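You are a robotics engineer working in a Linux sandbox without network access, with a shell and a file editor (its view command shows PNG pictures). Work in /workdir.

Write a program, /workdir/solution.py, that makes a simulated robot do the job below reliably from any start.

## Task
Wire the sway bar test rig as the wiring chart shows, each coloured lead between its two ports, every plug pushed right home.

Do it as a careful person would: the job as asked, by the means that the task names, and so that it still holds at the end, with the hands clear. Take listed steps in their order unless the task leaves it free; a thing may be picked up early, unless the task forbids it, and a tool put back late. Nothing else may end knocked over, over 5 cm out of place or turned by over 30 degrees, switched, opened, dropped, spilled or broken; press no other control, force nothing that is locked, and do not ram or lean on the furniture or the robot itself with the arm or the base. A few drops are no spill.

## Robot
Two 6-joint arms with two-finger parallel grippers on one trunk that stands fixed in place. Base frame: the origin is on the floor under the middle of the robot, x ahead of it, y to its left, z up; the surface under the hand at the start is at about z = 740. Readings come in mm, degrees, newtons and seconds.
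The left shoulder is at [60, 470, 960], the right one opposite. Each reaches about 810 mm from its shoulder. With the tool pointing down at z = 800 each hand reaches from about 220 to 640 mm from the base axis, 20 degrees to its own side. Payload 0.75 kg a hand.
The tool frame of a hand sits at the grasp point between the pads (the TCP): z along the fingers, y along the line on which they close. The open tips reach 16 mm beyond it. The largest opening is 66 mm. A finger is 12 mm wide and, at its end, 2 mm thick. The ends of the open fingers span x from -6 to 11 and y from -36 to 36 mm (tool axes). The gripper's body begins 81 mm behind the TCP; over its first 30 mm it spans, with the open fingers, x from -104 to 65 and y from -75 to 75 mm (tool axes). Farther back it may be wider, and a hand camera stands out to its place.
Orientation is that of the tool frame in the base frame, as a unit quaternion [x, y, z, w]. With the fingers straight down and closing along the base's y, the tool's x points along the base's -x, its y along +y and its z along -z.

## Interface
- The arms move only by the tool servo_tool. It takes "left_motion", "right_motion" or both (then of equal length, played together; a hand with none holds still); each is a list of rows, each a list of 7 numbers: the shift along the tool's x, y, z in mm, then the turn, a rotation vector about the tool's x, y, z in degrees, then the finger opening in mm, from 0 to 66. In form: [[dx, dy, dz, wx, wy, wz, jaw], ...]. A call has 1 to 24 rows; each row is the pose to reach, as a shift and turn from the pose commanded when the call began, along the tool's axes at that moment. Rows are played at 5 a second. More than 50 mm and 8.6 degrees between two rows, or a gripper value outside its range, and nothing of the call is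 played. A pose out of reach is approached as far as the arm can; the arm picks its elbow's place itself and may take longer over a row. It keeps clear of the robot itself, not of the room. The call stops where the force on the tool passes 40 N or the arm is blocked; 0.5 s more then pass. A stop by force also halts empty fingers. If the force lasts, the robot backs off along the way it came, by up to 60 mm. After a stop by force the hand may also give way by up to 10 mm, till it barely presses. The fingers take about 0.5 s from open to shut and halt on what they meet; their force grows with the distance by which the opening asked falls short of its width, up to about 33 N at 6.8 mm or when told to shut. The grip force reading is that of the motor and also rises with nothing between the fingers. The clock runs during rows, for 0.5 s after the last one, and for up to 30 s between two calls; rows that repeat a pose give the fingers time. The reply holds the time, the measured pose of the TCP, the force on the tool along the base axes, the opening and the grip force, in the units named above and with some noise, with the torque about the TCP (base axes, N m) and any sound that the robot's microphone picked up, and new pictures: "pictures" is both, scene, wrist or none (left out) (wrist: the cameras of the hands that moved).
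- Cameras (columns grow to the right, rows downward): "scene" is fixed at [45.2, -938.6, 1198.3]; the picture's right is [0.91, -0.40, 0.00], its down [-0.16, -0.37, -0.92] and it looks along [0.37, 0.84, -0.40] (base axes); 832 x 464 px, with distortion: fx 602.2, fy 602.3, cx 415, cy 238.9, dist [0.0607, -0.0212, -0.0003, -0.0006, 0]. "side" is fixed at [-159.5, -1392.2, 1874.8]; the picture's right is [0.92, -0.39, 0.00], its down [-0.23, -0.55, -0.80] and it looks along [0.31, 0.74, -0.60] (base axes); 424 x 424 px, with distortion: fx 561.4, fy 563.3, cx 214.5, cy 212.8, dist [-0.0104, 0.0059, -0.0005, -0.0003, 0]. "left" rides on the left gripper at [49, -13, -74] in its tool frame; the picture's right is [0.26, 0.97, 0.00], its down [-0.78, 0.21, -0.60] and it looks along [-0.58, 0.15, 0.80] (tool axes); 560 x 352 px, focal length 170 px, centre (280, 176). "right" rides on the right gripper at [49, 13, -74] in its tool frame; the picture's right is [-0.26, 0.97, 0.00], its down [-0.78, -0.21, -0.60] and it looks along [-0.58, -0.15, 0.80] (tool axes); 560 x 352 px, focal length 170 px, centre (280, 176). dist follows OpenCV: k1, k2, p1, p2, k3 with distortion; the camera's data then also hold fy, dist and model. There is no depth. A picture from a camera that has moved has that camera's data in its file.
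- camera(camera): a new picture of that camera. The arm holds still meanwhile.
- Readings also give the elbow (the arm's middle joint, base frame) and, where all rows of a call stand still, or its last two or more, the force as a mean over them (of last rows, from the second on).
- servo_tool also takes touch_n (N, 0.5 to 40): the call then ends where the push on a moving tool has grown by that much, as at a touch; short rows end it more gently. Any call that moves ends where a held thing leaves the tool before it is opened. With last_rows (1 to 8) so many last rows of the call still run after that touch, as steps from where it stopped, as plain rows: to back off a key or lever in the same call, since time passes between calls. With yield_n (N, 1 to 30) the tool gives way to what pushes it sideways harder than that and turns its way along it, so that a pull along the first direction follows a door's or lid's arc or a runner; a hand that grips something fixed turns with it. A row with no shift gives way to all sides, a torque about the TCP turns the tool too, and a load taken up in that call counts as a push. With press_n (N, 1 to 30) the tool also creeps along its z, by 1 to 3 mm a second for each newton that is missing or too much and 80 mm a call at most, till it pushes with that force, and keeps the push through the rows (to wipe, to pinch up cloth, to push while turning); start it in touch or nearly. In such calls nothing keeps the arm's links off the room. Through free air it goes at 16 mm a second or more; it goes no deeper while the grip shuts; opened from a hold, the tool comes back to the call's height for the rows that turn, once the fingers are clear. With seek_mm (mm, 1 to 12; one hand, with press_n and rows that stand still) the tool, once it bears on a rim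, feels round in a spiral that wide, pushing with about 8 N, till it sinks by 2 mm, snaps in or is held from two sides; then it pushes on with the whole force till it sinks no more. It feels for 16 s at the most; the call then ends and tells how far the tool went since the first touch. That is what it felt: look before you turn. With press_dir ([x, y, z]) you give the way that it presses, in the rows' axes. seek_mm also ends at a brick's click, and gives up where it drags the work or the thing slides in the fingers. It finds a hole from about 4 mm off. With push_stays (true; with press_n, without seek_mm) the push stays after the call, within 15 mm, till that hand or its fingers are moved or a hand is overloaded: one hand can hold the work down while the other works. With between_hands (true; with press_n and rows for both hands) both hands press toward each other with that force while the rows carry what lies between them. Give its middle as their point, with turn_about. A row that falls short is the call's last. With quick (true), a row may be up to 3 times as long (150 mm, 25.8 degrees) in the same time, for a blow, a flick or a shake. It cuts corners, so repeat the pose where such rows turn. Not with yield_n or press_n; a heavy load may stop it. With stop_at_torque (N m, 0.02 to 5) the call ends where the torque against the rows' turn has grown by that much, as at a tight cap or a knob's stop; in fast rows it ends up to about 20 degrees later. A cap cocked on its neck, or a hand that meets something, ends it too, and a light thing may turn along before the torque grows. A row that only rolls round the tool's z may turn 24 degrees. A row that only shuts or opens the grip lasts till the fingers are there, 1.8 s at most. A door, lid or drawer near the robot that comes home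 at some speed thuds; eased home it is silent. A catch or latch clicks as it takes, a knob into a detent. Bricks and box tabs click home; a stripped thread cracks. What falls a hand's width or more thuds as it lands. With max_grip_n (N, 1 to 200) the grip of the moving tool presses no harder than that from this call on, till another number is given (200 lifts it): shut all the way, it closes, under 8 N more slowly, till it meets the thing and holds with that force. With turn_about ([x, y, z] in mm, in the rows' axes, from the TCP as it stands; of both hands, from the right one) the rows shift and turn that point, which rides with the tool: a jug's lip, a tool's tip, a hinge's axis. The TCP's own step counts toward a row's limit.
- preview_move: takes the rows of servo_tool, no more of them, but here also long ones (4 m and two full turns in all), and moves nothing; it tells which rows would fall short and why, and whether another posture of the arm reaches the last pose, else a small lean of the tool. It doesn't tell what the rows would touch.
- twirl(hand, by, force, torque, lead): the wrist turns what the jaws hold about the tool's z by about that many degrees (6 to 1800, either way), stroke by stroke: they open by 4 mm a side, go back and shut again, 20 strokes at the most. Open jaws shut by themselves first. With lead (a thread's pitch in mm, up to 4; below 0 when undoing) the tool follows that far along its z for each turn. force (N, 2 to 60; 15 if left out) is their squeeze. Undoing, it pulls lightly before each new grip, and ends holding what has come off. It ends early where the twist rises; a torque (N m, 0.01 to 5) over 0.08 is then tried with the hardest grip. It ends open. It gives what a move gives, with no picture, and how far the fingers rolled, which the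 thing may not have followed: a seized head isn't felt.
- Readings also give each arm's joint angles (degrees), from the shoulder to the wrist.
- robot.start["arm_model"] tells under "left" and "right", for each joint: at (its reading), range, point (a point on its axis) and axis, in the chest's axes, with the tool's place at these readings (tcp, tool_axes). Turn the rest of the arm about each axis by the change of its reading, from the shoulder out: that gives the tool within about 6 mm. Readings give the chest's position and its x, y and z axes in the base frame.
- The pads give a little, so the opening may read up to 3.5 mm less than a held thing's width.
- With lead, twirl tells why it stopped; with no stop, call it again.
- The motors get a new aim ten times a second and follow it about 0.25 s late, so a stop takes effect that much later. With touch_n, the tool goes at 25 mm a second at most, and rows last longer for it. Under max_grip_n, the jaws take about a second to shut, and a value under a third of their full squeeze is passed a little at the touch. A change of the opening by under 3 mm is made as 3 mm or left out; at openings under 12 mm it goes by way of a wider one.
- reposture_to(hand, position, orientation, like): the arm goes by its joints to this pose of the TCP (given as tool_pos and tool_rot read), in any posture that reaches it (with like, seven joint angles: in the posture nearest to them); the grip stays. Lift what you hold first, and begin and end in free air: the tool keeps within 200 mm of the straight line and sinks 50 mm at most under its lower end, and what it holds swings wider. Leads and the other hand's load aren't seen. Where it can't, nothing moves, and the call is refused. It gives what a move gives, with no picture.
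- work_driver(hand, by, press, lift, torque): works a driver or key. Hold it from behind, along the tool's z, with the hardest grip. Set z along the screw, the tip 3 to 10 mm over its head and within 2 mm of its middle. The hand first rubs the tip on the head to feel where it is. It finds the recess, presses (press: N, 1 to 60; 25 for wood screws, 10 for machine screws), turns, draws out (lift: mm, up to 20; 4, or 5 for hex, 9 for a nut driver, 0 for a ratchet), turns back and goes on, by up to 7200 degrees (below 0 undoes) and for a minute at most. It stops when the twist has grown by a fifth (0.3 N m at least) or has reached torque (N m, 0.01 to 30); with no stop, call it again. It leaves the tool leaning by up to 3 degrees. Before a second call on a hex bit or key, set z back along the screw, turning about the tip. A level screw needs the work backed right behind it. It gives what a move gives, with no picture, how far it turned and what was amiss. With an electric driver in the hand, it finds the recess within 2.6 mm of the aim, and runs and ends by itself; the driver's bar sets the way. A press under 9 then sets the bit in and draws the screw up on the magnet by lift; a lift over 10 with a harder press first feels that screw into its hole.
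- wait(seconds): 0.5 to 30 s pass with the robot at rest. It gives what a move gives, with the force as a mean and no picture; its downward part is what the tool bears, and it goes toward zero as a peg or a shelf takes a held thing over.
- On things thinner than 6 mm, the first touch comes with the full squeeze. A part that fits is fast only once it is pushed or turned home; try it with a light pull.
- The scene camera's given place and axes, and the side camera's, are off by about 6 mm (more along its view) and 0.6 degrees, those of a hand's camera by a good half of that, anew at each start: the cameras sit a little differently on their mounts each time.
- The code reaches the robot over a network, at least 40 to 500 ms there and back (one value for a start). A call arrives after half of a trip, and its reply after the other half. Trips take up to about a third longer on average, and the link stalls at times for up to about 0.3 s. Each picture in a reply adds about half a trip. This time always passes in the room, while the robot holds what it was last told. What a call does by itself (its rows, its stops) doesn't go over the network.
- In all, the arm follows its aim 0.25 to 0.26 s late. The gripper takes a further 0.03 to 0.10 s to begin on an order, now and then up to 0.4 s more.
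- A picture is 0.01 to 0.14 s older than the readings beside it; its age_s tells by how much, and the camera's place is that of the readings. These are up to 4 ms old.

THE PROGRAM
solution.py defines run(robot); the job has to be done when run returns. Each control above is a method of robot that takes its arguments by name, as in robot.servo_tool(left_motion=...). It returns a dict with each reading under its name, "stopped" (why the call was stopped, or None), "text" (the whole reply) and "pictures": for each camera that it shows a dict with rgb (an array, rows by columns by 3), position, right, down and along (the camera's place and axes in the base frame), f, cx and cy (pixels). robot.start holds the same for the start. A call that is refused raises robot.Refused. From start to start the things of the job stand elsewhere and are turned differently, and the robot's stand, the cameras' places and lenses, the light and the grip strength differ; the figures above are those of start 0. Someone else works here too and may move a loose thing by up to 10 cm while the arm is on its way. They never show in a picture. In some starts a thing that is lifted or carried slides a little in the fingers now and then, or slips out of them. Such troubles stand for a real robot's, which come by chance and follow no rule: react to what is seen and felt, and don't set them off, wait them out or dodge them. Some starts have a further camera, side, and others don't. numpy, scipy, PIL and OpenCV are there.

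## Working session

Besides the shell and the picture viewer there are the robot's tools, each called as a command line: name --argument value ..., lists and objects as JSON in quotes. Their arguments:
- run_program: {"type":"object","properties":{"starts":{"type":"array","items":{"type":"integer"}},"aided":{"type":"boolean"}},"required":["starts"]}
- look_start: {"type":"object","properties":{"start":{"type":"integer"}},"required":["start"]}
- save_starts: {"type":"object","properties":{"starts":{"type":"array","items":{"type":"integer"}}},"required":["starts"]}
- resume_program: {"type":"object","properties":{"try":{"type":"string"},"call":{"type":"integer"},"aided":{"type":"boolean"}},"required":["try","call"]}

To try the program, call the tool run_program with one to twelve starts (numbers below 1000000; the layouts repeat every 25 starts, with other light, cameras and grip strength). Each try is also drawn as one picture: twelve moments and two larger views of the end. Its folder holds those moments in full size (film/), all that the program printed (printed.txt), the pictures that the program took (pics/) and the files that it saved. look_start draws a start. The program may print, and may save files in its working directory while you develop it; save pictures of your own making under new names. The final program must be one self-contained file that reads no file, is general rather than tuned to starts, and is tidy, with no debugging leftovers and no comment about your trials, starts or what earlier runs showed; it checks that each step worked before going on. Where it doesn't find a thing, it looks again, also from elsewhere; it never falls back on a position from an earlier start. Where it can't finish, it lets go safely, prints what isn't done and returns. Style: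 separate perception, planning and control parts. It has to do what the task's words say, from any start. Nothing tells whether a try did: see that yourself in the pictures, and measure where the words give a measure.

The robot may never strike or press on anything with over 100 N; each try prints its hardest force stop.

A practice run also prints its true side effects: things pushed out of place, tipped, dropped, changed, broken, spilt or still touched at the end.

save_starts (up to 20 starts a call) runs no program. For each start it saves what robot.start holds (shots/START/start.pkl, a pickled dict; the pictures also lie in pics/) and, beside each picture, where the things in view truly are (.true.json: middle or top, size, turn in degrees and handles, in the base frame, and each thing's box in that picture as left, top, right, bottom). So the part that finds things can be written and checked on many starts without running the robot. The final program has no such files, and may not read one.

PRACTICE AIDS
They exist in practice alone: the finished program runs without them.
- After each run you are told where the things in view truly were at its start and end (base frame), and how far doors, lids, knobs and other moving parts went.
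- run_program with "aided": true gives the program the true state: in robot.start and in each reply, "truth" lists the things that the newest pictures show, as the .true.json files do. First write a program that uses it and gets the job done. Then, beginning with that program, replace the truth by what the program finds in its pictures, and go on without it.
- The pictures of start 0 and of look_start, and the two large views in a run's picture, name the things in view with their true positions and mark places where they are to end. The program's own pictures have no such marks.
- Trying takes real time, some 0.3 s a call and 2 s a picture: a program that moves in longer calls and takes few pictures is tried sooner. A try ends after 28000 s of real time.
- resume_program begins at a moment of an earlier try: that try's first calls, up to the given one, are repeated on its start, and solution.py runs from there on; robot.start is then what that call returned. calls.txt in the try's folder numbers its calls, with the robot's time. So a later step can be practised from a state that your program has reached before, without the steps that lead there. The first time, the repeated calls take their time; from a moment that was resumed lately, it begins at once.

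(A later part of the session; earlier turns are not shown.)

```bash
cd /workdir; cat src/a_geometry.py src/c_plugs.py
```

```text
"""Wires the sway bar test rig as its chart shows.

The file has five parts: geometry, perception, planning, control, and the job that joins them.
Lengths are in mm, angles in degrees and forces in N; places are in the base frame unless noted.
"""
import itertools
from collections import Counter
from contextlib import suppress
from dataclasses import dataclass, field

import cv2
import numpy as np
from scipy import ndimage
from scipy.optimize import least_squares
from scipy.spatial.transform import Rotation

# ======================================================================================
# Geometry
# ======================================================================================

X, Y, Z = np.eye(3)
SIDES = {"left": 1, "right": -1}
REAL_JOINTS = [0, 1, 3, 4, 5, 6]


def turn(vector):
    """The rotation matrix of a rotation vector."""
    return cv2.Rodrigues(np.radians(np.asarray(vector, float)))[0]


def turn_vector(matrix):
    """The rotation vector of a rotation matrix."""
    return Rotation.from_matrix(matrix).as_rotvec(degrees=True)


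def length(vector):
    return np.linalg.norm(vector, axis=-1)


def unit(vector):
    return vector / np.maximum(length(vector), 1e-9)[..., None]


def box_corners(xs, ys, zs):
    return np.array(list(itertools.product(xs, ys, zs)), float)


class Pose:
    """A place and its axes. `a @ b` carries a pose or points b from a's frame into a's parent's."""

    def __init__(self, p=(0, 0, 0), R=np.eye(3)):
        self.p, self.R = np.array(p, float), R

    def __matmul__(self, other):
        if isinstance(other, Pose):
            return Pose(self.R @ other.p + self.p, self.R @ other.R)
        return np.asarray(other, float) @ self.R.T + self.p

    def inverse(self):
        return Pose(-self.R.T @ self.p, self.R.T)

    def shifted(self, shift):
        return Pose(self.p + shift, self.R)

    def toward(self, other, share):
        """The pose that lies this share of the way to another."""
        return Pose(self.p + share * (other.p - self.p), self.R @ turn(share * turn_vector(self.R.T @ other.R)))

    @property
    def heading(self):
        return np.degrees(np.arctan2(self.R[1, 0], self.R[0, 0]))

    @property
    def pitch(self):
        return np.degrees(np.arcsin(np.clip(self.R[2, 0], -1, 1)))


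def lying(place, heading, pitch=0.0):
    """The pose whose x axis has this heading and rises by this pitch."""
    return Pose(place, turn(heading * Z) @ turn(-pitch * Y))


def hand_pose(place, heading=0.0, tilt=20.0, roll=0.0):
    """A tool pose with the fingers down, their tips tilted forward and rolled about the heading."""
    return Pose(place, turn(heading * Z) @ turn(roll * X) @ turn(-tilt * Y) @ np.diag([-1.0, 1.0, -1.0]))


class Kinematics:
    """One arm's chain of joints."""

    def __init__(self, model, chest):
        self.points = chest @ np.array(model["point"])[REAL_JOINTS]
        self.axes = unit(np.array(model["axis"])[REAL_JOINTS] @ chest.R.T)
        self.rest = np.array(model["at"])[REAL_JOINTS]
        self.limits = np.array(model["range"])[REAL_JOINTS]
        self.tool = chest @ Pose(model["tcp"], Rotation.from_matrix(np.transpose(model["tool_axes"])).as_matrix())

    def _chain(self, joints):
        moved, axes, points = Pose(), [], []
        for axis, point, angle in zip(self.axes, self.points, joints - self.rest):
            axes.append(moved.R @ axis)
            points.append(moved @ point)
            R = turn(axis * angle)
            moved = moved @ Pose(point - R @ point, R)
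        return moved @ self.tool, np.array(axes), np.array(points)

    def forward(self, joints):
        return self._chain(joints)[0]

    def inverse(self, pose, joints):
        """The joint angles, near the given ones, that come closest to a tool pose."""
        joints = np.array(joints, float)
        for _ in range(40):
            tool, axes, points = self._chain(joints)
            error = np.r_[pose.p - tool.p, 3 * turn_vector(pose.R @ tool.R.T)]
            if abs(error).max() < 0.01:
                break
            jacobian = np.c_[np.radians(np.cross(axes, tool.p - points)), 3 * axes].T
            change = np.linalg.solve(jacobian.T @ jacobian + 0.01 * np.eye(6), jacobian.T @ error)
            joints += change * min(1, 15 / max(abs(change).max(), 1e-9))
        return joints

    def torques(self, joints, force, place):
        """The joint torques (N m) with which the tool exerts a force at a place."""
        _, axes, points = self._chain(joints)
        return np.cross(axes, place - points) @ force / 1000


# ======================================================================================
# Perception: leads and plugs
# ======================================================================================

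GREYS = {"white", "black"}
COLOURS = ("red", "yellow", "green", "blue", "white", "black")


def rod(start, start_radius, end, end_radius):
    """The corners of a round piece along x."""
    angles = np.radians(np.arange(0, 360, 30))
    return np.array([[x, radius * np.cos(a), radius * np.sin(a)]
                     for x, radius in ((start, start_radius), (end, end_radius)) for a in angles])


# A plug's frame lies half way between the end of its boot and the tip of its pin, with x along the pin.
PLUG_HALF_WIDTH, PIN_TIP, PIN_LENGTH = 7.0, 28.0, 16.0
PLUG_BODY = np.concatenate([box_corners((-16, 12), (-5.3, 5.3), (-5.3, 5.3)),
                            box_corners((-14.5, 10.5), (-6.8, 6.8), (-5.3, 5.3)),
                            box_corners((-14.5, 10.5), (-5.3, 5.3), (-6.8, 6.8))])
PLUG_BOOT, PLUG_CORD, PLUG_PIN = rod(-28, 2.7, -16, 4.5), rod(-38, 2, -28, 2), rod(12, 2, 27.5, 2)
PLUG_SPACE = box_corners((-34, 28), (-11, 11), (-10, 11))
AROUND_X, AROUND_Y = np.mgrid[-42:17.0, -24:25.0]
SHADE_SHIFT = 1.3 * X  # the shade at a plug's near end makes its colour show so much too far back


def ramp(value, none, full):
    return np.clip((value - none) / (full - none), 0, 1)


def table_height(rig):
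    return rig.p[2] - SOCKET_HEIGHT


def at_socket(rig, socket, depth=PIN_LENGTH, roll=0.0):
    """The pose of a plug whose pin is so deep in a socket."""
    return rig @ Pose(SOCKETS[socket] + (depth - PIN_TIP) * X, turn(roll * X))


def on_bench(points, rig):
    """Whether places lie on the part of the table where leads can be."""
    x, y, _ = np.moveaxis(rig.inverse() @ points, -1, 0)
    return (x > -290) & (x < 110) & (abs(y) < 540)


def behind_rig(points, eye, rig):
    """Whether the rig's boxes hide some places from an eye."""
    points, eye = rig.inverse() @ points, rig.inverse() @ eye
    shares = (RIG_BOUNDS - eye) / (points - eye + 1e-9)[..., None, :]
    enter, leave = shares.min(-2).max(-1), shares.max(-2).min(-1)
    return (enter < leave) & (leave > 0) & (enter < 1)


class View:
    """A picture sorted by colour. `shares` tells for each lead's colour how much of each pixel has it."""

    def __init__(self, picture, rig, solids=()):
        self.picture = picture
        height, width = picture.rgb.shape[:2]
        pixels = np.mgrid[:height, :width][::-1].reshape(2, -1).T
        ground = picture.on_plane(pixels, table_height(rig) * Z, Z).reshape(height, width, 3)
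        ahead = (ground - picture.camera.p) @ picture.camera.R[:, 2] > 0
        self.hidden = picture.covered_by([*picture.fingers(), *solids], 1)
        self.hidden |= ~(ahead & on_bench(ground, rig)) | behind_rig(ground, picture.camera.p, rig)
        self.shares, self.tinted = self._sort(cv2.GaussianBlur(picture.rgb, (0, 0), 0.7), ~self.hidden)
        self.things = np.minimum(sum(self.shares.values()), 1)

    @staticmethod
    def _sort(rgb, shown):
        """Hues are judged against the wood, which cancels the camera's cast and the shadows."""
        hues = rgb[shown] / (rgb[shown][:, 1:2] + 1e-3)
        logs = np.log(rgb / np.median(hues, axis=0) + 4)
        redder, bluer, light = logs[..., 0] - logs[..., 1], logs[..., 2] - logs[..., 1], np.log(rgb.mean(2) + 4)
        wood = shown & (np.hypot(redder, bluer) < 0.07) & (light > np.median(light[shown]) - 0.8)
        weight = wood.astype(np.float32) + 1e-4
        wood_light = np.where(wood, light, np.median(light[shown]))
        light -= cv2.GaussianBlur(wood_light * weight, (0, 0), 11) / cv2.GaussianBlur(weight, (0, 0), 11)
        shares = {"red": ramp(redder, 0.15, 0.6),
                  "yellow": ramp(-bluer, 0.15, 0.55) * ramp(abs(redder), 0.35, 0.25),
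                  "green": ramp(-redder - 0.5 * bluer, 0.22, 0.6) * ramp(-redder, 0.25, 0.35) * ramp(bluer, 0.35, 0.2),
                  "blue": ramp(bluer, 0.3, 0.6) * ramp(-redder, 0.15, 0.25)}
        plain = 1 - cv2.dilate(np.max(list(shares.values()), axis=0), np.ones((5, 5), np.uint8))
        grey = ramp(0.8 * bluer - 0.45 * redder, 0.04, 0.16)
        shares["white"] = plain * grey * ramp(light, -0.3, -0.1)
        shares["black"] = plain * np.maximum(grey * ramp(light, -0.15, -0.35), ramp(light, -0.6, -1.0))
        return {colour: np.float32(share * shown) for colour, share in shares.items()}, np.float32(1 - plain)

    def telling(self, colour):
        """How far each pixel can tell whether a thing of this colour lies there, since nothing else covers it."""
        covered = np.maximum(self.things - self.shares[colour], self.tinted * (colour in GREYS))
        return np.float32(~self.hidden * (1 - covered.clip(0, 1)))

    def shows_well(self, pose):
        """Whether a plug at this pose would show whole, and steeply from above."""
        pixels, offset = self.picture.project(pose @ PLUG_BODY), self.picture.camera.p - pose.p
        in_view = length(offset) < 1.4 * offset[2] and self.picture.shows(pixels, 10).all()
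        return in_view and self.picture.sample(np.float32(self.hidden), pixels[None]).max() == 0

    def from_above(self, image, xs, ys, height):
        """An image of this view, laid on a level grid; 0 outside of it."""
        grid = np.dstack([*np.meshgrid(xs, ys, indexing="ij"), np.full((len(xs), len(ys)), height)])
        return self.picture.sample(np.float32(image), self.picture.project(grid))


class Outline:
    """Compares a plug's outline, at poses near a given one, with the pixels of its colour in a view."""

    def __init__(self, view, colour, pose, reach=38.0):
        self.picture = view.picture
        region = self.picture.covered_by([pose @ box_corners((-reach, reach), (-reach / 2, reach / 2), (-12, 12))])
        rows, columns = np.nonzero(region)
        self.scale = self.picture.focal / length(pose.p - self.picture.camera.p)
        self.pixels = np.c_[columns, rows].astype(np.float32)
        self.share, self.weight = view.shares[colour][region], view.telling(colour)[region]

    def distance(self, pose, parts=(PLUG_BODY, PLUG_BOOT, PLUG_CORD)):
        """How many pixels each pixel lies outside the outline."""
        distances = []
        for part in parts:
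            corners = cv2.convexHull(self.picture.project(pose @ part).astype(np.float32))[:, 0]
            normals = unit(np.roll(corners, -1, axis=0) - corners)[:, ::-1] * np.float32([1, -1])
            distances.append((normals @ self.pixels.T - (corners * normals).sum(1)[:, None]).max(0))
        return np.min(distances, axis=0)

    def misfit(self, pose, bleed=0.0):
        """`bleed` is by how many pixels the colour spreads beyond the plug."""
        return self.weight * (ramp(self.distance(pose).astype(float) - bleed, 1.2, -1.2) - self.share)

    def judge(self, pose):
        """The area (mm2) of the body that shows, and the match: about 1 for a true plug, 0 for none."""
        distance = self.distance(pose) / self.scale
        body = self.weight * (self.distance(pose, [PLUG_BODY]) < -0.5)
        boot = self.weight * (self.distance(pose, [PLUG_BOOT, PLUG_CORD]) < -0.5) * (body == 0)
        rim = self.weight * (distance > 1.5) * (distance < 5)
        body_share, boot_share, rim_share = (part @ self.share / (part.sum() + 3) for part in (body, boot, rim))
        return body.sum() / self.scale ** 2, 0.75 * body_share + 0.25 * boot_share - rim_share


def fit_plug(outlines, pose, spread):
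    """Refines a plug's pose. `spread` tells how far it may be off: shifts along and turns about its axes."""
    spread = np.array(spread, float)
    free = np.flatnonzero(spread)

    def moved(values):
        change = np.zeros(6)
        change[free] = values[:-1] - 100
        return pose @ Pose(change[:3], turn(change[3:]))

    def misfit(values):
        misfits = [outline.misfit(moved(values), values[-1] - 100) for outline in outlines]
        return np.concatenate(misfits + [(values - 100) / np.r_[spread[free], 1]])

    return moved(least_squares(misfit, np.full(len(free) + 1, 100.0), diff_step=1e-3, max_nfev=12, xtol=1e-4).x)


@dataclass
class Plug:
    colour: str
    pose: Pose
    match: float = 1.0
    area: float = 0.0
    clutter: np.ndarray = None

    @property
    def trust(self):
        return self.match * min(self.area / 350, 1) ** 0.5


def clutter_around(view, colour, pose):
    """How much of other things shows on a plug and beside it, at AROUND_X by AROUND_Y in its frame."""
    own = view.picture.covered_by([pose @ part for part in (PLUG_BODY, PLUG_BOOT, PLUG_CORD, PLUG_PIN)], 3)
    others = np.where(own, sum(share for name, share in view.shares.items()
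                               if name != colour and {name, colour} != GREYS), view.things)
    heights = np.where(abs(AROUND_Y) <= PLUG_HALF_WIDTH, PLUG_HALF_WIDTH, -4.0)
    return view.picture.sample(np.float32(others), view.picture.project(pose @ np.dstack([AROUND_X, AROUND_Y, heights])))


def find_plugs(view, colour, rig):
    """The plugs of one colour that lie on the table in a view."""
    camera, height = view.picture.camera.p, table_height(rig) + PLUG_HALF_WIDTH
    reach = 1.6 * (camera[2] - height)
    xs, ys = (np.arange(middle - reach, middle + reach) for middle in camera[:2])
    disc = cv2.getStructuringElement(cv2.MORPH_ELLIPSE, (11, 11)).astype(np.float32)
    thick, telling = (cv2.filter2D(view.from_above(image, xs, ys, height), -1, disc / disc.sum())
                      for image in (view.shares[colour], view.telling(colour)))
    middles = cv2.GaussianBlur(thick, (0, 0), 4) * (thick > 0.62 * np.maximum(telling, 0.6))
    found = []
    for i, j in np.argwhere((middles == ndimage.maximum_filter(middles, 13)) & (middles > 0)):
        middle = np.array([xs[i], ys[j], height])
        if length(middle - camera) > 2 * (camera[2] - height):
            continue
        guesses = [lying(middle, heading) @ Pose(on * X) for heading in range(0, 360, 15) for on in (2, -7, 11)]
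        around = Outline(view, colour, guesses[0], reach=60)
        guess = min(guesses, key=lambda pose: length(around.misfit(pose)))
        for start in (guess, guess @ Pose(-4 * X, turn(180 * Z))):
            pose = fit_plug([Outline(view, colour, start)], start, (10, 10, 0, 0, 0, 30))
            area, match = Outline(view, colour, pose).judge(pose)
            if match > 0.6 and area > 100:
                found.append(Plug(colour, pose @ Pose(SHADE_SHIFT), match, area, clutter_around(view, colour, pose)))
    return distinct(found)


def distinct(plugs):
    """The plugs, best first, without those that lie where a better one does."""
    kept = []
    for plug in sorted(plugs, key=lambda plug: -plug.trust):
        if all(length(plug.pose.p - other.pose.p) > 13 for other in kept):
            kept.append(plug)
    return kept


def next_to(plug, plugs, reach):
    """Of some plugs, the nearest one of a plug's colour within this reach of it, or None."""
    near = [other for other in plugs if other.colour == plug.colour and length(other.pose.p - plug.pose.p) < reach]
    return min(near, key=lambda other: length(other.pose.p - plug.pose.p), default=None)


def seated_depth(view, colour, rig, socket):
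    """How deep the pin of a plug of this colour sticks in a socket, or None where that doesn't show well."""
    outline = Outline(view, colour, at_socket(rig, socket, PIN_LENGTH / 2))
    pose = min((at_socket(rig, socket, depth) for depth in range(0, 22, 2)), key=lambda p: length(outline.misfit(p)))
    pose = fit_plug([outline], pose, (5, 0.3, 0, 0, 0, 0.5))
    depth, (area, match) = (rig.inverse() @ pose @ (PIN_TIP * X + SHADE_SHIFT))[0], outline.judge(pose)
    dbg("  seated", socket, colour, depth, match, area)
    return depth if match > 0.7 and area > 150 else None


def ring_shows(picture, rig, socket):
    """Whether a socket's ring shows whole, which it does not behind a plug that is home."""
    rings = find_rings(picture, rig, SOCKET_Y[socket], reach=(24, 24))
    return any(named == socket for named, _ in name_rings_by_place(picture, rings, rig, tolerance=6))
```

```bash
cd /workdir; cat src/b_calib.py src/c_wiring.py src/dbg.py build.sh
```

```text
# ======================================================================================
# Perception: pictures, the rig, and how the arms and their cameras truly sit
# ======================================================================================

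# The rig's frame lies in the middle of its row of sockets, with x pointing into the boxes.
SOCKET_Y = 300.0 - np.array([0, 45, 125, 170, 215, 260, 340, 385, 430, 475, 555, 600])
SOCKETS = SOCKET_Y[:, None] * Y
SOCKET_HEIGHT = 35.0
RING_RADIUS, HOLE_RADIUS = 8.0, 2.7
RIG_BOUNDS = np.array([(-1.5, -338, -SOCKET_HEIGHT - 1), (90, 338, 42)])

# A finger in the tool frame, with y counted outward from its pad: two convex parts, and two straight edges.
FINGER_BLADE = np.array([[-3, 0.5, 16], [-3, 2.5, 16], [8, 0.5, 16], [8, 2.7, 16],
                         [-28, 7.5, -54], [-20, 26, -40], [20, 5, -39], [18.5, 26, -38]])
FINGER_ROOT = np.array([[20, 5, -39], [19.5, 26, -38], [26, 6, -44], [26, 28, -44], [28, 7, -52], [28, 30, -52],
                        [-28, 7.5, -54], [-25, 30, -54], [-22, 8, -81], [19, 8, -81], [22, 42, -81], [-22, 42, -81]])
FINGER_EDGES = np.array([[[-4.8, 1.1, 10], [-26.7, 7.3, -50]], [[9.0, 4.7, 11], [17.8, 23.0, -32]]])


def on_finger(points, finger, gap):
    """Points of a finger (+1 or -1) in the tool frame, at this opening."""
    return (points + gap / 2 * Y) * [1, finger, 1]


class Picture:
    """A hand camera's picture. `camera` is where it was taken from: x right, y down, z along."""

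    def __init__(self, data, tool, joints, gap):
        self.rgb = np.asarray(data["rgb"], np.float32)
        self.focal, self.centre = data["f"], np.array([data["cx"], data["cy"]]) - 0.5
        self.joints, self.gap, self.tool = joints, gap, tool
        self.camera = Pose(data["position"], np.transpose([data["right"], data["down"], data["along"]]))
        self.given_mount = tool.inverse() @ self.camera

    def project(self, points, camera=None):
        seen = (camera or self.camera).inverse() @ points
        return self.focal * seen[..., :2] / np.maximum(seen[..., 2:], 1.0) + self.centre

    def sample(self, image, pixels):
        pixels = pixels.astype(np.float32)
        return cv2.remap(image, pixels[..., 0], pixels[..., 1], cv2.INTER_LINEAR)

    def on_plane(self, pixels, point, normal):
        """Where the rays through some pixels meet a plane."""
        rays = np.c_[(pixels - self.centre) / self.focal, np.ones(len(pixels))] @ self.camera.R.T
        return self.camera.p + rays * ((point - self.camera.p) @ normal / (rays @ normal))[:, None]

    def shows(self, pixels, margin=0):
        size = np.array(self.rgb.shape[1::-1])
        return ((pixels >= margin) & (pixels <= size - 1 - margin)).all(-1)

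    def covered_by(self, solids, margin=0):
        """The mask of the pixels that some convex solids cover."""
        mask = np.zeros(self.rgb.shape[:2], np.uint8)
        for corners in solids:
            if ((corners - self.camera.p) @ self.camera.R[:, 2] > 1).all():
                outline = cv2.convexHull(np.rint(16 * self.project(corners).clip(-2e4, 2e4)).astype(np.int32))
                cv2.fillConvexPoly(mask, outline, 1, shift=4)
        return cv2.dilate(mask, np.ones((3, 3), np.uint8), iterations=margin) > 0

    def fingers(self):
        return [self.tool @ on_finger(part, finger, self.gap) for finger in (1, -1)
                for part in (FINGER_BLADE, FINGER_ROOT)]


class Calibration:
    """An arm's joint offsets (6), the turn (3) and shift (3) of its camera's mount, and the lean of its stand (2)."""

    SPREAD = np.array([3.0] * 6 + [0.4] * 3 + [3.0] * 3 + [0.4] * 2)

    def __init__(self, kinematics, values=0 * SPREAD):
        self.kinematics, self.values = kinematics, values
        shoulder = kinematics.points[1]
        self.stand = Pose(shoulder, turn([*values[12:], 0])) @ Pose(-shoulder)

    def tool(self, joints):
        """Where the tool truly is at these joint readings."""
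        return self.stand @ self.kinematics.forward(joints + self.values[:6])

    def joints(self, tool, near):
        """The joint readings at which the tool truly is at this pose."""
        return self.kinematics.inverse(self.stand.inverse() @ tool, near + self.values[:6]) - self.values[:6]

    def mount(self, picture):
        given = picture.given_mount
        return Pose(given.p + self.values[9:12], turn(self.values[6:9]) @ given.R)

    def camera(self, picture):
        return self.tool(picture.joints) @ self.mount(picture)

    def place(self, picture):
        """Gives a picture the true poses of its tool and camera."""
        picture.tool, picture.camera = self.tool(picture.joints), self.camera(picture)
        return picture


def peak_offset(before, peak, after):
    return 0.5 * (before - after) / min(before - 2 * peak + after, -1e-9)


def find_rings(picture, rig, middle=0.0, reach=(480, 80), least=0.72):
    """The pixels of the white socket rings in a part of the rig's face."""
    step, half = 0.7, 17
    radius = np.hypot(*np.mgrid[-half:half + 1, -half:half + 1]) * step
    ring = np.clip((RING_RADIUS - radius) / step + 0.5, 0, 1) * np.clip((radius - HOLE_RADIUS) / step + 0.5, 0, 1)
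    ring = cv2.GaussianBlur(ring.astype(np.float32), (0, 0), 0.9 / step)
    zs, ys = np.mgrid[-reach[1]:reach[1]:step, middle - reach[0]:middle + reach[0]:step]
    face = picture.sample(picture.rgb.min(2), picture.project(rig @ np.dstack([0 * ys, ys, zs])))
    score = cv2.matchTemplate(face, ring, cv2.TM_CCOEFF_NORMED)
    found = []
    for i, j in np.argwhere((score == ndimage.maximum_filter(score, 15)) & (score > least)):
        inner = 0 < i < score.shape[0] - 1 and 0 < j < score.shape[1] - 1
        if inner and face[i:i + 2 * half, j:j + 2 * half].std() > 6:
            found.append([0, ys[0, j + half] + step * peak_offset(*score[i, j - 1:j + 2]),
                          zs[i + half, 0] + step * peak_offset(*score[i - 1:i + 2, j])])
    pixels = picture.project(rig @ np.reshape(found, (-1, 3)))
    pixels = pixels[picture.shows(pixels, 8)]
    columns, rows = np.rint(pixels).astype(int).T
    return pixels[~picture.covered_by(picture.fingers(), 6)[rows, columns]]


def name_rings_by_pattern(picture, pixels, rig):
    """Pairs (socket, pixel), from the uneven spacing of the sockets; none where that is in doubt."""
    if len(pixels) < 5:
        return []
    first, second = np.array(list(itertools.permutations(range(len(pixels)), 2))).T
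    upper, lower = np.array(list(itertools.combinations(range(12), 2))).T
    scores = {}
    for swing in np.arange(-9, 10, 3):
        face = rig @ Pose(R=turn(swing * Z))
        local = face.inverse() @ picture.on_plane(pixels, face.p, face.R[:, 0])
        rings = local[:, 1] + 1j * local[:, 2]
        scale = (rings[second] - rings[first])[:, None] / (SOCKET_Y[lower] - SOCKET_Y[upper])
        for pair, span in np.argwhere(abs(scale - 1) < 0.35):
            along = (rings - rings[first[pair]]) / scale[pair, span] + SOCKET_Y[upper[span]]
            distance = abs(along[:, None] - SOCKET_Y)
            near = np.flatnonzero(distance.min(1) < 4)
            naming = tuple(zip(distance.argmin(1)[near], near))
            shift = abs(rings[near] - along[near]).mean()
            score = (1 - (distance.min(1)[near] / 4) ** 2).sum() - (shift / 120) ** 2
            scores[naming] = max(score, scores.get(naming, score))
    best = max(scores, key=scores.get, default=())
    rival = max((score for naming, score in scores.items() if not set(naming) & set(best)), default=0)
    return [(socket, pixels[i]) for socket, i in best] if len(best) >= 5 and scores[best] > rival + 0.5 else []


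def name_rings_by_place(picture, pixels, rig, tolerance=12.0):
    """Pairs (socket, pixel) of the rings that lie where a socket is expected."""
    distance = length(picture.on_plane(pixels, rig.p, rig.R[:, 0])[:, None] - rig @ SOCKETS)
    return [(row.argmin(), pixel) for row, pixel in zip(distance, pixels) if row.min() < tolerance]


def count_explained(picture, named, rig, calibration):
    """How many of a picture's named rings lie right where a rig's pose and a calibration put them."""
    expected = picture.project(rig @ SOCKETS[[socket for socket, _ in named]], calibration.camera(picture))
    return (length(expected - [pixel for _, pixel in named]) < 0.8).sum()


def find_finger_edges(pictures):
    """Triples (finger, edge, pixels) along the fingers' outlines, which stay sharp in the pictures' mean."""
    picture, grey = pictures[0], np.mean([p.rgb.mean(2) for p in pictures], axis=0)
    shares, offsets = np.linspace(0, 1, 30), np.arange(-30, 30.1, 0.5)
    steps = np.arange(len(offsets))
    lines = np.rint(steps[:, None, None] + (steps - steps[:, None])[..., None] * shares).astype(int)
    found = []
    for finger, edge in itertools.product((1, -1), FINGER_EDGES):
        start, end, inside = picture.project(on_finger(np.r_[edge, [[0, 8, -15]]], finger, picture.gap),
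                                             picture.given_mount)
        normal = unit(end - start)[::-1] * [1, -1]
        normal *= np.sign((start - inside) @ normal)
        pixels = start + shares[:, None] * (end - start)
        profile = picture.sample(grey, pixels[:, None] + offsets[:, None] * normal)
        rise = np.maximum(ndimage.gaussian_filter1d(profile, 2.5, axis=1, order=1), 1e-3)
        support = np.sqrt(rise)[np.arange(len(shares)), lines].sum(-1)
        line = lines[np.unravel_index(support.argmax(), support.shape)]
        weight = rise ** 3 * (abs(steps - line[:, None]) <= 4)
        found.append((finger, edge, pixels + (weight @ offsets / weight.sum(1))[:, None] * normal))
    return found


def adjust(calibrations, rig, sightings, edges):
    """Fits both arms' calibrations and the rig's pose to what was seen.

    sightings: triples (side, picture, named rings); edges: for each side, a picture and its finger edges.
    """
    def unpack(values):
        fitted = {side: Calibration(calibrations[side].kinematics, part)
                  for side, part in zip(SIDES, np.split(values[4:], 2))}
        return fitted, lying(values[:3], values[3])

    def misfit(values):
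        fitted, pose = unpack(values)
        parts = [values[4:] / np.tile(Calibration.SPREAD, 2), [(values[2] - rig.p[2]) / 2]]
        for side, picture, named in sightings:
            expected = picture.project(pose @ SOCKETS[[socket for socket, _ in named]], fitted[side].camera(picture))
            parts.append((expected - [pixel for _, pixel in named]).ravel() / 0.2)
        for side, (picture, found) in edges.items():
            for finger, edge, pixels in found:
                start, end = picture.project(on_finger(edge, finger, picture.gap), fitted[side].mount(picture))
                parts.append((pixels[::3] - start) @ (unit(end - start)[::-1] * [1, -1]) / 0.6)
        return np.concatenate(parts)

    values = np.concatenate([rig.p, [rig.heading]] + [calibrations[side].values for side in SIDES])
    for loss in ("soft_l1", "cauchy"):
        values = least_squares(misfit, values, loss=loss, f_scale=2, max_nfev=25, ftol=1e-4).x
    return unpack(values)


# ======================================================================================
# Perception: the chart
# ======================================================================================

# The chart draws the rig's four boxes to scale, with a white dot for each socket and a coloured line below it.
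CHART = Pose((170, 0, 130), turn(27 * Y))
CHART_BOXES = ((0, 1), (2, 5), (6, 9), (10, 11))
INK_HUES = {"red": (-0.82, 0.38, 0.44), "yellow": (-0.52, -0.29, 0.81),
            "green": (0.46, -0.81, 0.35), "blue": (0.58, 0.21, -0.79)}


def name_ink(ink):
    """The colour of an ink that takes these shares of red, green and blue from the paper."""
    hue = ink - ink.mean()
    if length(hue) > 0.05:
        return max(INK_HUES, key=lambda colour: hue @ INK_HUES[colour])
    return "black" if ink.mean() > 0.32 else "white"


def draw_boxes(scale):
    """The chart's boxes and dots at so many pixels to a mm of the rig, and the pixels of the dots."""
    def pixel(y, z):
        return np.rint(scale * np.c_[345 - y, 78 - z + 0 * y]).astype(int)

    drawing, dots = np.ones(pixel(-345, -22)[0, ::-1], np.float32), pixel(SOCKET_Y, 0)
    for first, last in CHART_BOXES:
        corners = pixel(SOCKET_Y[first] + 30, 69)[0], pixel(SOCKET_Y[last] - 30, -16)[0]
        cv2.rectangle(drawing, *(corner.tolist() for corner in corners), 0.3 if first else 0.5, -1)
    for dot in dots:
        cv2.circle(drawing, dot.tolist(), round(9 * scale), 1.0, -1)
    return cv2.GaussianBlur(drawing, (0, 0), 3 * scale), dots


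def best_match(image, pattern):
    """How well a pattern matches where it does best, and its corner's pixel there."""
    grain = np.float32(5 * (np.indices(image.shape).sum(0) % 2))  # keeps blank parts from matching anything
    _, score, _, corner = cv2.minMaxLoc(cv2.matchTemplate(image + grain, pattern, cv2.TM_CCOEFF_NORMED))
    return score, np.array(corner)


def read_chart(picture, rig):
    """The colour that the chart gives each socket, or None where the picture leaves a doubt."""
    zs, ys = np.mgrid[220:-120:-1.0, 330:-330:-1.0]
    board = picture.sample(picture.rgb, picture.project(rig @ CHART @ np.dstack([0 * ys, ys, zs])))
    board = cv2.copyMakeBorder(cv2.GaussianBlur(board, (0, 0), 0.8), *[20] * 4, cv2.BORDER_CONSTANT)
    grey = board.mean(2)
    scale = max(np.arange(0.36, 0.75, 0.01), key=lambda scale: best_match(grey, draw_boxes(scale)[0])[0])
    drawing, dots = draw_boxes(scale)
    score, corner = best_match(grey, drawing)
    if score < 0.5 or corner.min() < 8 or (corner + drawing.shape[::-1] > np.array(grey.shape[::-1]) - 15).any():
        return None
    colours = []
    for first, last in CHART_BOXES:
        top, left, right = round(52 * scale), dots[first, 0] - round(40 * scale), dots[last, 0] + round(40 * scale)
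        near = grey[corner[1] + top - 6:corner[1] + len(drawing) + 6, corner[0] + left - 8:corner[0] + right + 8]
        shift = best_match(near, drawing[top:, left:right])[1] - (8, 6)
        for column, row in dots[first:last + 1] + corner + shift + (0, round(25 * scale)):
            strip = board[row - 1:row + 2, column - round(22 * scale):column + round(22 * scale) + 1].mean(0)
            inks = 1 - strip / (np.percentile(strip, 85, axis=0) + 1)
            colours.append(name_ink(max(inks[len(inks) // 2 - 4:len(inks) // 2 + 5], key=np.sum)))
    return colours if sorted(colours) == sorted(2 * COLOURS) else None




# ---- dev only
import pickle as _pickle, time as _time, traceback as _tb
np.set_printoptions(suppress=True, precision=1, linewidth=250, legacy='1.25')
_LINES = []
def dbg(*a):
    f = lambda v: '%.2f' % v if isinstance(v, (float, np.floating)) else str(v)
    _LINES.append('%d ' % (len(SPY.log) - 1) + ' '.join(map(f, a)))
def dbg_cal(job):
    _pickle.dump((job.bench.rig.p, job.bench.rig.heading, {a.side: a.calibration.values for a in job.arms}), open('cal.pkl', 'wb'))
class _Spy:
    def __init__(s, robot): s.r = robot; s.start = robot.start; s.Refused = robot.Refused; s.log = [('start', {}, s.strip(robot.start))]
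    def strip(s, rep): return dict(rep, pictures={k: {a: b for a, b in v.items() if a != 'rgb'} for k, v in (rep.get('pictures') or {}).items()})
    def __getattr__(s, name):
        def f(**kw):
            rep = getattr(s.r, name)(**kw); s.log.append((name, kw, s.strip(rep))); return rep
        return f
_run = run
def run(robot):
    spy = _Spy(robot); globals()['SPY'] = spy; t = _time.time()
    try: _run(spy)
    except Exception: _LINES.append(_tb.format_exc()); print('CRASH', _tb.format_exc()[-200:])
    finally:
        open('dbg.txt', 'w').write('\n'.join(_LINES) + '\n')
        _pickle.dump(spy.log, open('log.pkl', 'wb')); print('calls', len(spy.log), 'clock', spy.log[-1][2].get('clock'), 'real', round(_time.time() - t), 'setbacks', sum('SETBACK' in l for l in _LINES))
#!/bin/bash
cd /workdir/src; cat [a-f]_*.py dbg.py > ../solution.py; python3 -c "import ast;ast.parse(open('/workdir/solution.py').read())"
```

```bash
cd /workdir; cat src/d_plan.py
```

```text
# ======================================================================================
# Planning
# ======================================================================================

EASY_POSTURE = np.array([35.0, 25, 90, 0, 65, 35])
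COMFORT = np.array([[-70, 120], [-60, 66], [22, 152], [-130, 130], [14, 120], [-165, 165]])
OPEN, PAD_DEPTH, BODY_END = 66.0, 10.0, -16.0
USUAL_HOLD = (hand_pose(-4 * X) @ Pose(-PAD_DEPTH * Z)).inverse()  # a plug's pose in the tool's frame
RIG_SKIN = np.array([[x, y, z] for y in np.arange(-334, 335, 6.0)
                     for x, z in [(0, z) for z in range(-35, 40, 6)] + [(x, 40) for x in range(0, 91, 10)]])
PLUG_SKIN = np.concatenate([box_corners(range(-16, 13, 4), (-7, 0, 7), (-7, 7)), box_corners(range(-44, -16, 4), (-3, 3), [3])])


def comfortable(joints):
    return ((joints > COMFORT[:, 0]) & (joints < COMFORT[:, 1])).all()


def reaches(calibration, tool):
    """Whether an arm takes a tool pose well clear of its limits."""
    if length(tool @ (-200 * Z) - calibration.kinematics.points[1]) > 630:
        return False
    joints = calibration.joints(tool, EASY_POSTURE)
    return comfortable(joints) and length(calibration.tool(joints).p - tool.p) < 0.5


def clearance(tool, opening, points):
    """About how far the hand stays from some points."""
    local = tool.inverse() @ points
    x, y, z = local.T
    up = 16 - z
    fingers = np.max([-up, abs(x - 2) - np.minimum(6 + 0.36 * up, 28), 0.9 * (abs(y) - opening / 2 - 3 - 0.45 * up)], 0)
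    body = np.max([z + 81, abs(x + 20) - 85, abs(y) - 75], 0)
    return np.min([fingers, body, length(local - (49, 0, -74)) - 30], initial=np.inf)


def headroom(held):
    """How far the fingers stay off the rig's top edge when a plug that they hold so is home; below 0, they meet it."""
    return clearance(at_socket(Pose(), 6) @ held.inverse(), 14, RIG_SKIN)


@dataclass
class Seat:
    """What is known of a plug in its socket."""

    snapped: bool = False  # it was heard to snap in, and has not shown well out since
    home: bool = False     # and nothing casts doubt on its being right home
    depth: float = None    # how deep its pin shows


@dataclass
class Bench:
    """What is known of the work."""

    rig: Pose
    wiring: list = None                                # each socket's colour
    loose: list = field(default_factory=list)          # the plugs on the table
    filled: dict = field(default_factory=dict)         # the sockets that hold their plug, each with its Seat
    presses: Counter = field(default_factory=Counter)  # how often each socket's plug was gripped anew
    layouts: Counter = field(default_factory=Counter)  # how often a plug of each colour was laid out
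    failed: list = field(default_factory=list)         # the plugs, as they lay, that could not be taken up

    def unfinished(self):
        return [socket for socket in range(12) if not self.filled.get(socket, Seat()).home]

    def obstacles(self):
        seated = [at_socket(self.rig, socket) @ PLUG_SKIN for socket in self.filled]
        return np.concatenate([self.rig @ RIG_SKIN, *seated])

    def empty(self, colour):
        return [socket for socket in range(12) if self.wiring[socket] == colour and socket not in self.filled]

    def missing(self):
        """How many plugs are neither in a socket nor known to lie somewhere."""
        return 12 - len(self.filled) - len(self.loose)

    def failures(self, plug):
        return sum(other.colour == plug.colour and length(other.pose.p - plug.pose.p) < 20 for other in self.failed)

    def view(self, picture):
        """A view of the table, without the plugs that stick in the rig."""
        return View(picture, self.rig, [at_socket(self.rig, socket) @ PLUG_SPACE for socket in self.filled])

    def update(self, view):
        """Replaces what was known of the loose plugs in a view by what it shows."""
        loose = []
        for colour in filter(self.empty, COLOURS):
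            found = find_plugs(view, colour, self.rig)
            found += [Plug(colour, plug.pose, 0.98 * plug.match, plug.area, plug.clutter)
                      for plug in self.loose if plug.colour == colour and not view.shows_well(plug.pose)]
            found = sorted(distinct(found), key=lambda plug: 0.05 * self.failures(plug) - plug.trust)
            loose += found[:len(self.empty(colour))]
        self.loose = distinct(loose)


def plan_look(arm, point, distance=115.0, heading=0.0):
    """A tool pose from which the hand's camera sees a point of the table from high above, or None."""
    for tilt, roll in ((0, 0), (10, 0), (20, 0), (10, 12), (20, 12), (10, 24), (20, 24), (30, 24)):
        axes = hand_pose(point, heading, tilt, -arm.sign * roll)
        tool = axes @ Pose((-8, 0, -distance / -axes.R[2, 2]))
        if reaches(arm.calibration, tool):
            return tool
    return None


@dataclass
class Grip:
    """A firm grip has the plug's body, pin forward; any other only serves to lay the plug out better."""

    tool: Pose
    opening: float
    cost: float = 0.0
    firm: bool = True
    crowded: bool = False                           # something lies beside the plug, between the fingers
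    up: np.ndarray = field(default_factory=Z.copy)  # the way from which the fingers come


def grip_pose(plug_pose, rig, tilt, along=-4.0, lift=0.0, swing=0.0, roll=0.0):
    """The tool pose for a place along a plug, with the fingers' ends at least `lift` over the table."""
    tool = plug_pose @ hand_pose(along * X, swing, tilt, roll) @ Pose(-PAD_DEPTH * Z)
    lowest = (tool @ box_corners((-3, 8), (-8, 8), [16]))[:, 2].min()
    return tool.shifted(max(0, table_height(rig) + lift - lowest) * Z)


def grip_places(plug, failures):
    """Places along a plug for the fingers, the best first, as (cost, along, opening, crowded).

    After a failure the fingers try another place, and after more they take the boot or the cord.
    """
    places = []
    for along, opening in [*itertools.product((-4, -7, -1, -10, 2, 5), (26, 20)), (-22, 20), (-22, 15), (-33, 15)]:
        level = abs(AROUND_X - along) <= 8
        on_top = plug.clutter[level & (abs(AROUND_Y) <= 5)].mean()
        beside = plug.clutter[level & (abs(AROUND_Y) > 8) & (abs(AROUND_Y) <= opening / 2 + 3)].mean()
        cost = 6 * on_top + 4 * beside + 0.03 * abs(along + 4) + 0.1 * (opening < 26)
        places.append((cost + (failures if along > BODY_END else 1.5), along, opening, beside > 0.08))
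    places.sort()
    return [place for place in places if failures % 2 == 0 or abs(place[1] - places[0][1]) > 5]


def plan_grip(arm, plug, bench):
    """The best grip on a loose plug, or None. Where a cord lies beside it, the fingers stay over that cord."""
    obstacles, places = bench.obstacles(), grip_places(plug, bench.failures(plug))
    obstacles = obstacles[length(obstacles - plug.pose.p) < 200]
    for swing, roll in itertools.product((0, 180), (0, 18, -18)):
        tilts = [tilt for tilt in (20, 10, 30, 0, 40, -10)
                 if reaches(arm.calibration, grip_pose(plug.pose, bench.rig, tilt, -4, 10, swing, roll))]
        up, grips = (plug.pose @ hand_pose(0 * X, swing, 0, roll)).R @ -Z, []
        for (cost, along, opening, crowded), tilt in itertools.product(places, tilts):
            on_body = along > BODY_END
            tool = grip_pose(plug.pose, bench.rig, tilt, along, 4.0 * (crowded and on_body), swing, roll)
            room = 3 if swing or roll else headroom(tool.inverse() @ plug.pose)
            firm = on_body and not (swing or roll) and 0 <= tilt <= 30 and room > -7
            grips += [Grip(tool, opening, cost + 0.08 * max(0, 3 - room) + 0.5 * (not firm), firm, crowded, up)]
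        for grip in sorted(grips, key=lambda grip: grip.cost):
            if min(clearance(grip.tool.shifted(height * up), grip.opening, obstacles) for height in (0, 15, 30)) > 1.5:
                return grip
    return None


def plan_roll(arm, socket, held, rig):
    """The least roll about its pin with which an arm brings a held plug home in a socket, or None."""
    for roll in -arm.sign * np.array([0, 8, 16, 22, 28]):
        if reaches(arm.calibration, at_socket(rig, socket, PIN_LENGTH + 8, roll) @ held.inverse()):
            return roll
    return None


def burial(pose, socket, rig):
    """How far, from 0 to 1, a plug on the table lies under a socket's plug and the raised part of its cord."""
    x, y, _ = rig.inverse() @ pose.p - SOCKETS[socket]
    return np.exp(-(y / 36) ** 4) * ramp(x, -135, -70)


def hindrance(plug, socket, bench):
    """How much a plug in a socket would get in the way of the loose ones, or drag its twin along.

    A lead and the rig form a loop. A plug that lies in it and must go to a socket outside would hook its cord.
    """
    seated = at_socket(bench.rig, socket).p
    others = [other for other in bench.loose if other is not plug]
    twins = [other.pose.p for other in others if other.colour == plug.colour]
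    cost = sum(length(twin - seated) for twin in twins) / 250
    cost += 4 * sum(burial(other.pose, socket, bench.rig) for other in others)
    twins += [at_socket(bench.rig, other).p for other in bench.filled if bench.wiring[other] == plug.colour]
    ends = [end[1] for end in (seated, *twins)]
    for colour in set(COLOURS) - {plug.colour}:
        inside = sum(min(ends) - 20 < other.pose.p[1] < max(ends) + 20 for other in others if other.colour == colour)
        room = sum(min(ends) < at_socket(bench.rig, empty).p[1] < max(ends) for empty in bench.empty(colour))
        cost += 1.0 * inside + 3 * max(0, inside - room)
    return cost


@dataclass
class Move:
    """An arm takes a plug to a socket; with no socket, it lays the plug out on the table for a taker."""

    cost: float
    arm: object
    plug: Plug
    socket: int = None
    taker: object = None


def plan_move(arms, bench, busy):
    """The move that is the surest and hinders the later ones least, or None."""
    moves, clearings = [], []
    rolls = {(arm, socket): plan_roll(arm, socket, USUAL_HOLD, bench.rig)
             for arm in arms for socket in range(12) if socket not in bench.filled}
    for (arm, other), plug in itertools.product((arms, arms[::-1]), bench.loose):
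        grip = plan_grip(arm, plug, bench)
        if grip is None:
            continue
        cost = grip.cost + 0.2 * (arm is not busy) + 0.5 * bench.failures(plug) + 2 * (1 - plug.trust)
        clearings.append(Move(cost + 3 * (not grip.firm), arm, plug, taker=arm))
        for socket in bench.empty(plug.colour):
            total, roll = cost + hindrance(plug, socket, bench), rolls[arm, socket]
            if not grip.firm:
                moves.append(Move(total + 2.5, arm, plug, taker=arm))
            elif roll is not None:
                moves.append(Move(total + abs(roll) / 40, arm, plug, socket))
            elif rolls[other, socket] is not None:
                moves.append(Move(total + 2.5, arm, plug, taker=other))
    best = min(moves, key=lambda move: move.cost, default=None)
    if best is None or best.socket is None:
        return best
    first = [move for move in clearings if move.plug is not best.plug and bench.failures(move.plug) < 3
             and burial(move.plug.pose, best.socket, bench.rig) > 0.4]
    return min(first, key=lambda move: move.cost, default=best)


def plan_place(move, bench):
    """About where a plug is laid out: each further time nearer to its taker's side, since its cord draws it back."""
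    y, further = move.plug.pose.p[1] * (move.taker is move.arm), 25 * (bench.layouts[move.plug.colour] % 5)
    return np.array([bench.rig.p[0] - 150, y + np.clip(200 * move.taker.sign - y, -further, further)])


def plan_spot(arm, taker, held, bench, view, near):
    """Where an arm lays a held plug on bare table so that `taker` can grip it: the tool's pose, or None.

    Where its twin sticks in the rig, the plug points away from that, since its cord would turn it so anyway.
    """
    rig, obstacles = bench.rig, bench.obstacles()
    twins = [rig @ (SOCKETS[socket] - 220 * X) for socket in bench.filled if bench.wiring[socket] == held.colour]
    xs, ys = rig.p[0] + np.arange(-230, -50.0, 2), near[1] + np.arange(-130, 131.0, 2)
    busy = 1 - view.from_above(~view.hidden * (1 - view.things), xs, ys, table_height(rig) + 2)
    busy = 8 * cv2.GaussianBlur(busy, (0, 0), 6) + 12 * cv2.GaussianBlur(busy, (0, 0), 13)
    spots = []
    for i, j in itertools.product(range(0, len(xs), 5), range(0, len(ys), 5)):
        place = np.array([xs[i], ys[j], table_height(rig) + PLUG_HALF_WIDTH])
        cost = busy[i, j] + length(place[:2] - near) / (200 if taker is arm else 70) + 3 * ramp(xs[i] - rig.p[0], -135, -60)
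        cost += sum(ramp(length(plug.pose.p - place), 70, 30) for plug in bench.loose)
        easy = sum(np.clip((place[1] - twin[1]) / 3, -45, 45) for twin in twins)
        spots += [(cost + abs(heading - easy) / 60, *place, heading) for heading in (0, 25, -25, 45, -45, 80, -80)]
    for _, *place, heading in sorted(spots)[:2000]:
        pose = lying(place, heading)
        if all(any(reaches(taker.calibration, grip_pose(pose.shifted(aside * Y), rig, tilt)) for tilt in (20, 10, 0))
               for aside in (-25, 25)):
            for roll in (0, 10, 20):
                tool = (pose @ Pose((1 + roll / 5) * Z, turn(-arm.sign * roll * X))) @ held.pose.inverse()
                if reaches(arm.calibration, tool) and clearance(tool, 30, obstacles) > 8:
                    return tool
    return None


def plan_carry(start, held, goal, bench, height):
    """The tool's way with a plug: back out from under what lies on its front, up, and along behind the sockets."""
    rig, plug, path = bench.rig, start @ held, [start]
    if plug.p[2] < rig.p[2] - 15:
        low = start.shifted(5 * Z)
        buried = any(burial(plug, socket, rig) > 0.2 for socket in bench.filled)
        out = buried * max(0, (rig.inverse() @ plug @ (PIN_TIP * X))[0] + 50) * X
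        ways = [low.shifted(-way) for way in (25 * unit(plug.R[:, 0] * [1, 1, 0]) + out, out)]
        path = [low] + [way for way in ways if clearance(way, 14, bench.obstacles()) > 3 and way.p[0] <= low.p[0]][:1]
    start, level, back = path[-1], table_height(rig) + height, rig.p[0] - 82
    path += [start.shifted(max(0, level - 15 - start.p[2]) * Z)]
    return path + [Pose((min(pose.p[0], back), pose.p[1], level), pose.R) for pose in (start, goal)] + [goal]



def plan_retreat(tool, held, path, rig):
    """The way back along a path on which a plug has snagged, and on along the table, out from under any cord."""
    passed = path[:max(1, np.argmin([length(pose.p - tool.p) for pose in path]))]
    plug = passed[0] @ held
    low = passed[0].shifted(min(0, table_height(rig) + PLUG_HALF_WIDTH + 4 - plug.p[2]) * Z)
    return passed[::-1] + [low], low.shifted(-np.clip(plug.p[0] - rig.p[0] + 160, 0, 90) * X)
```

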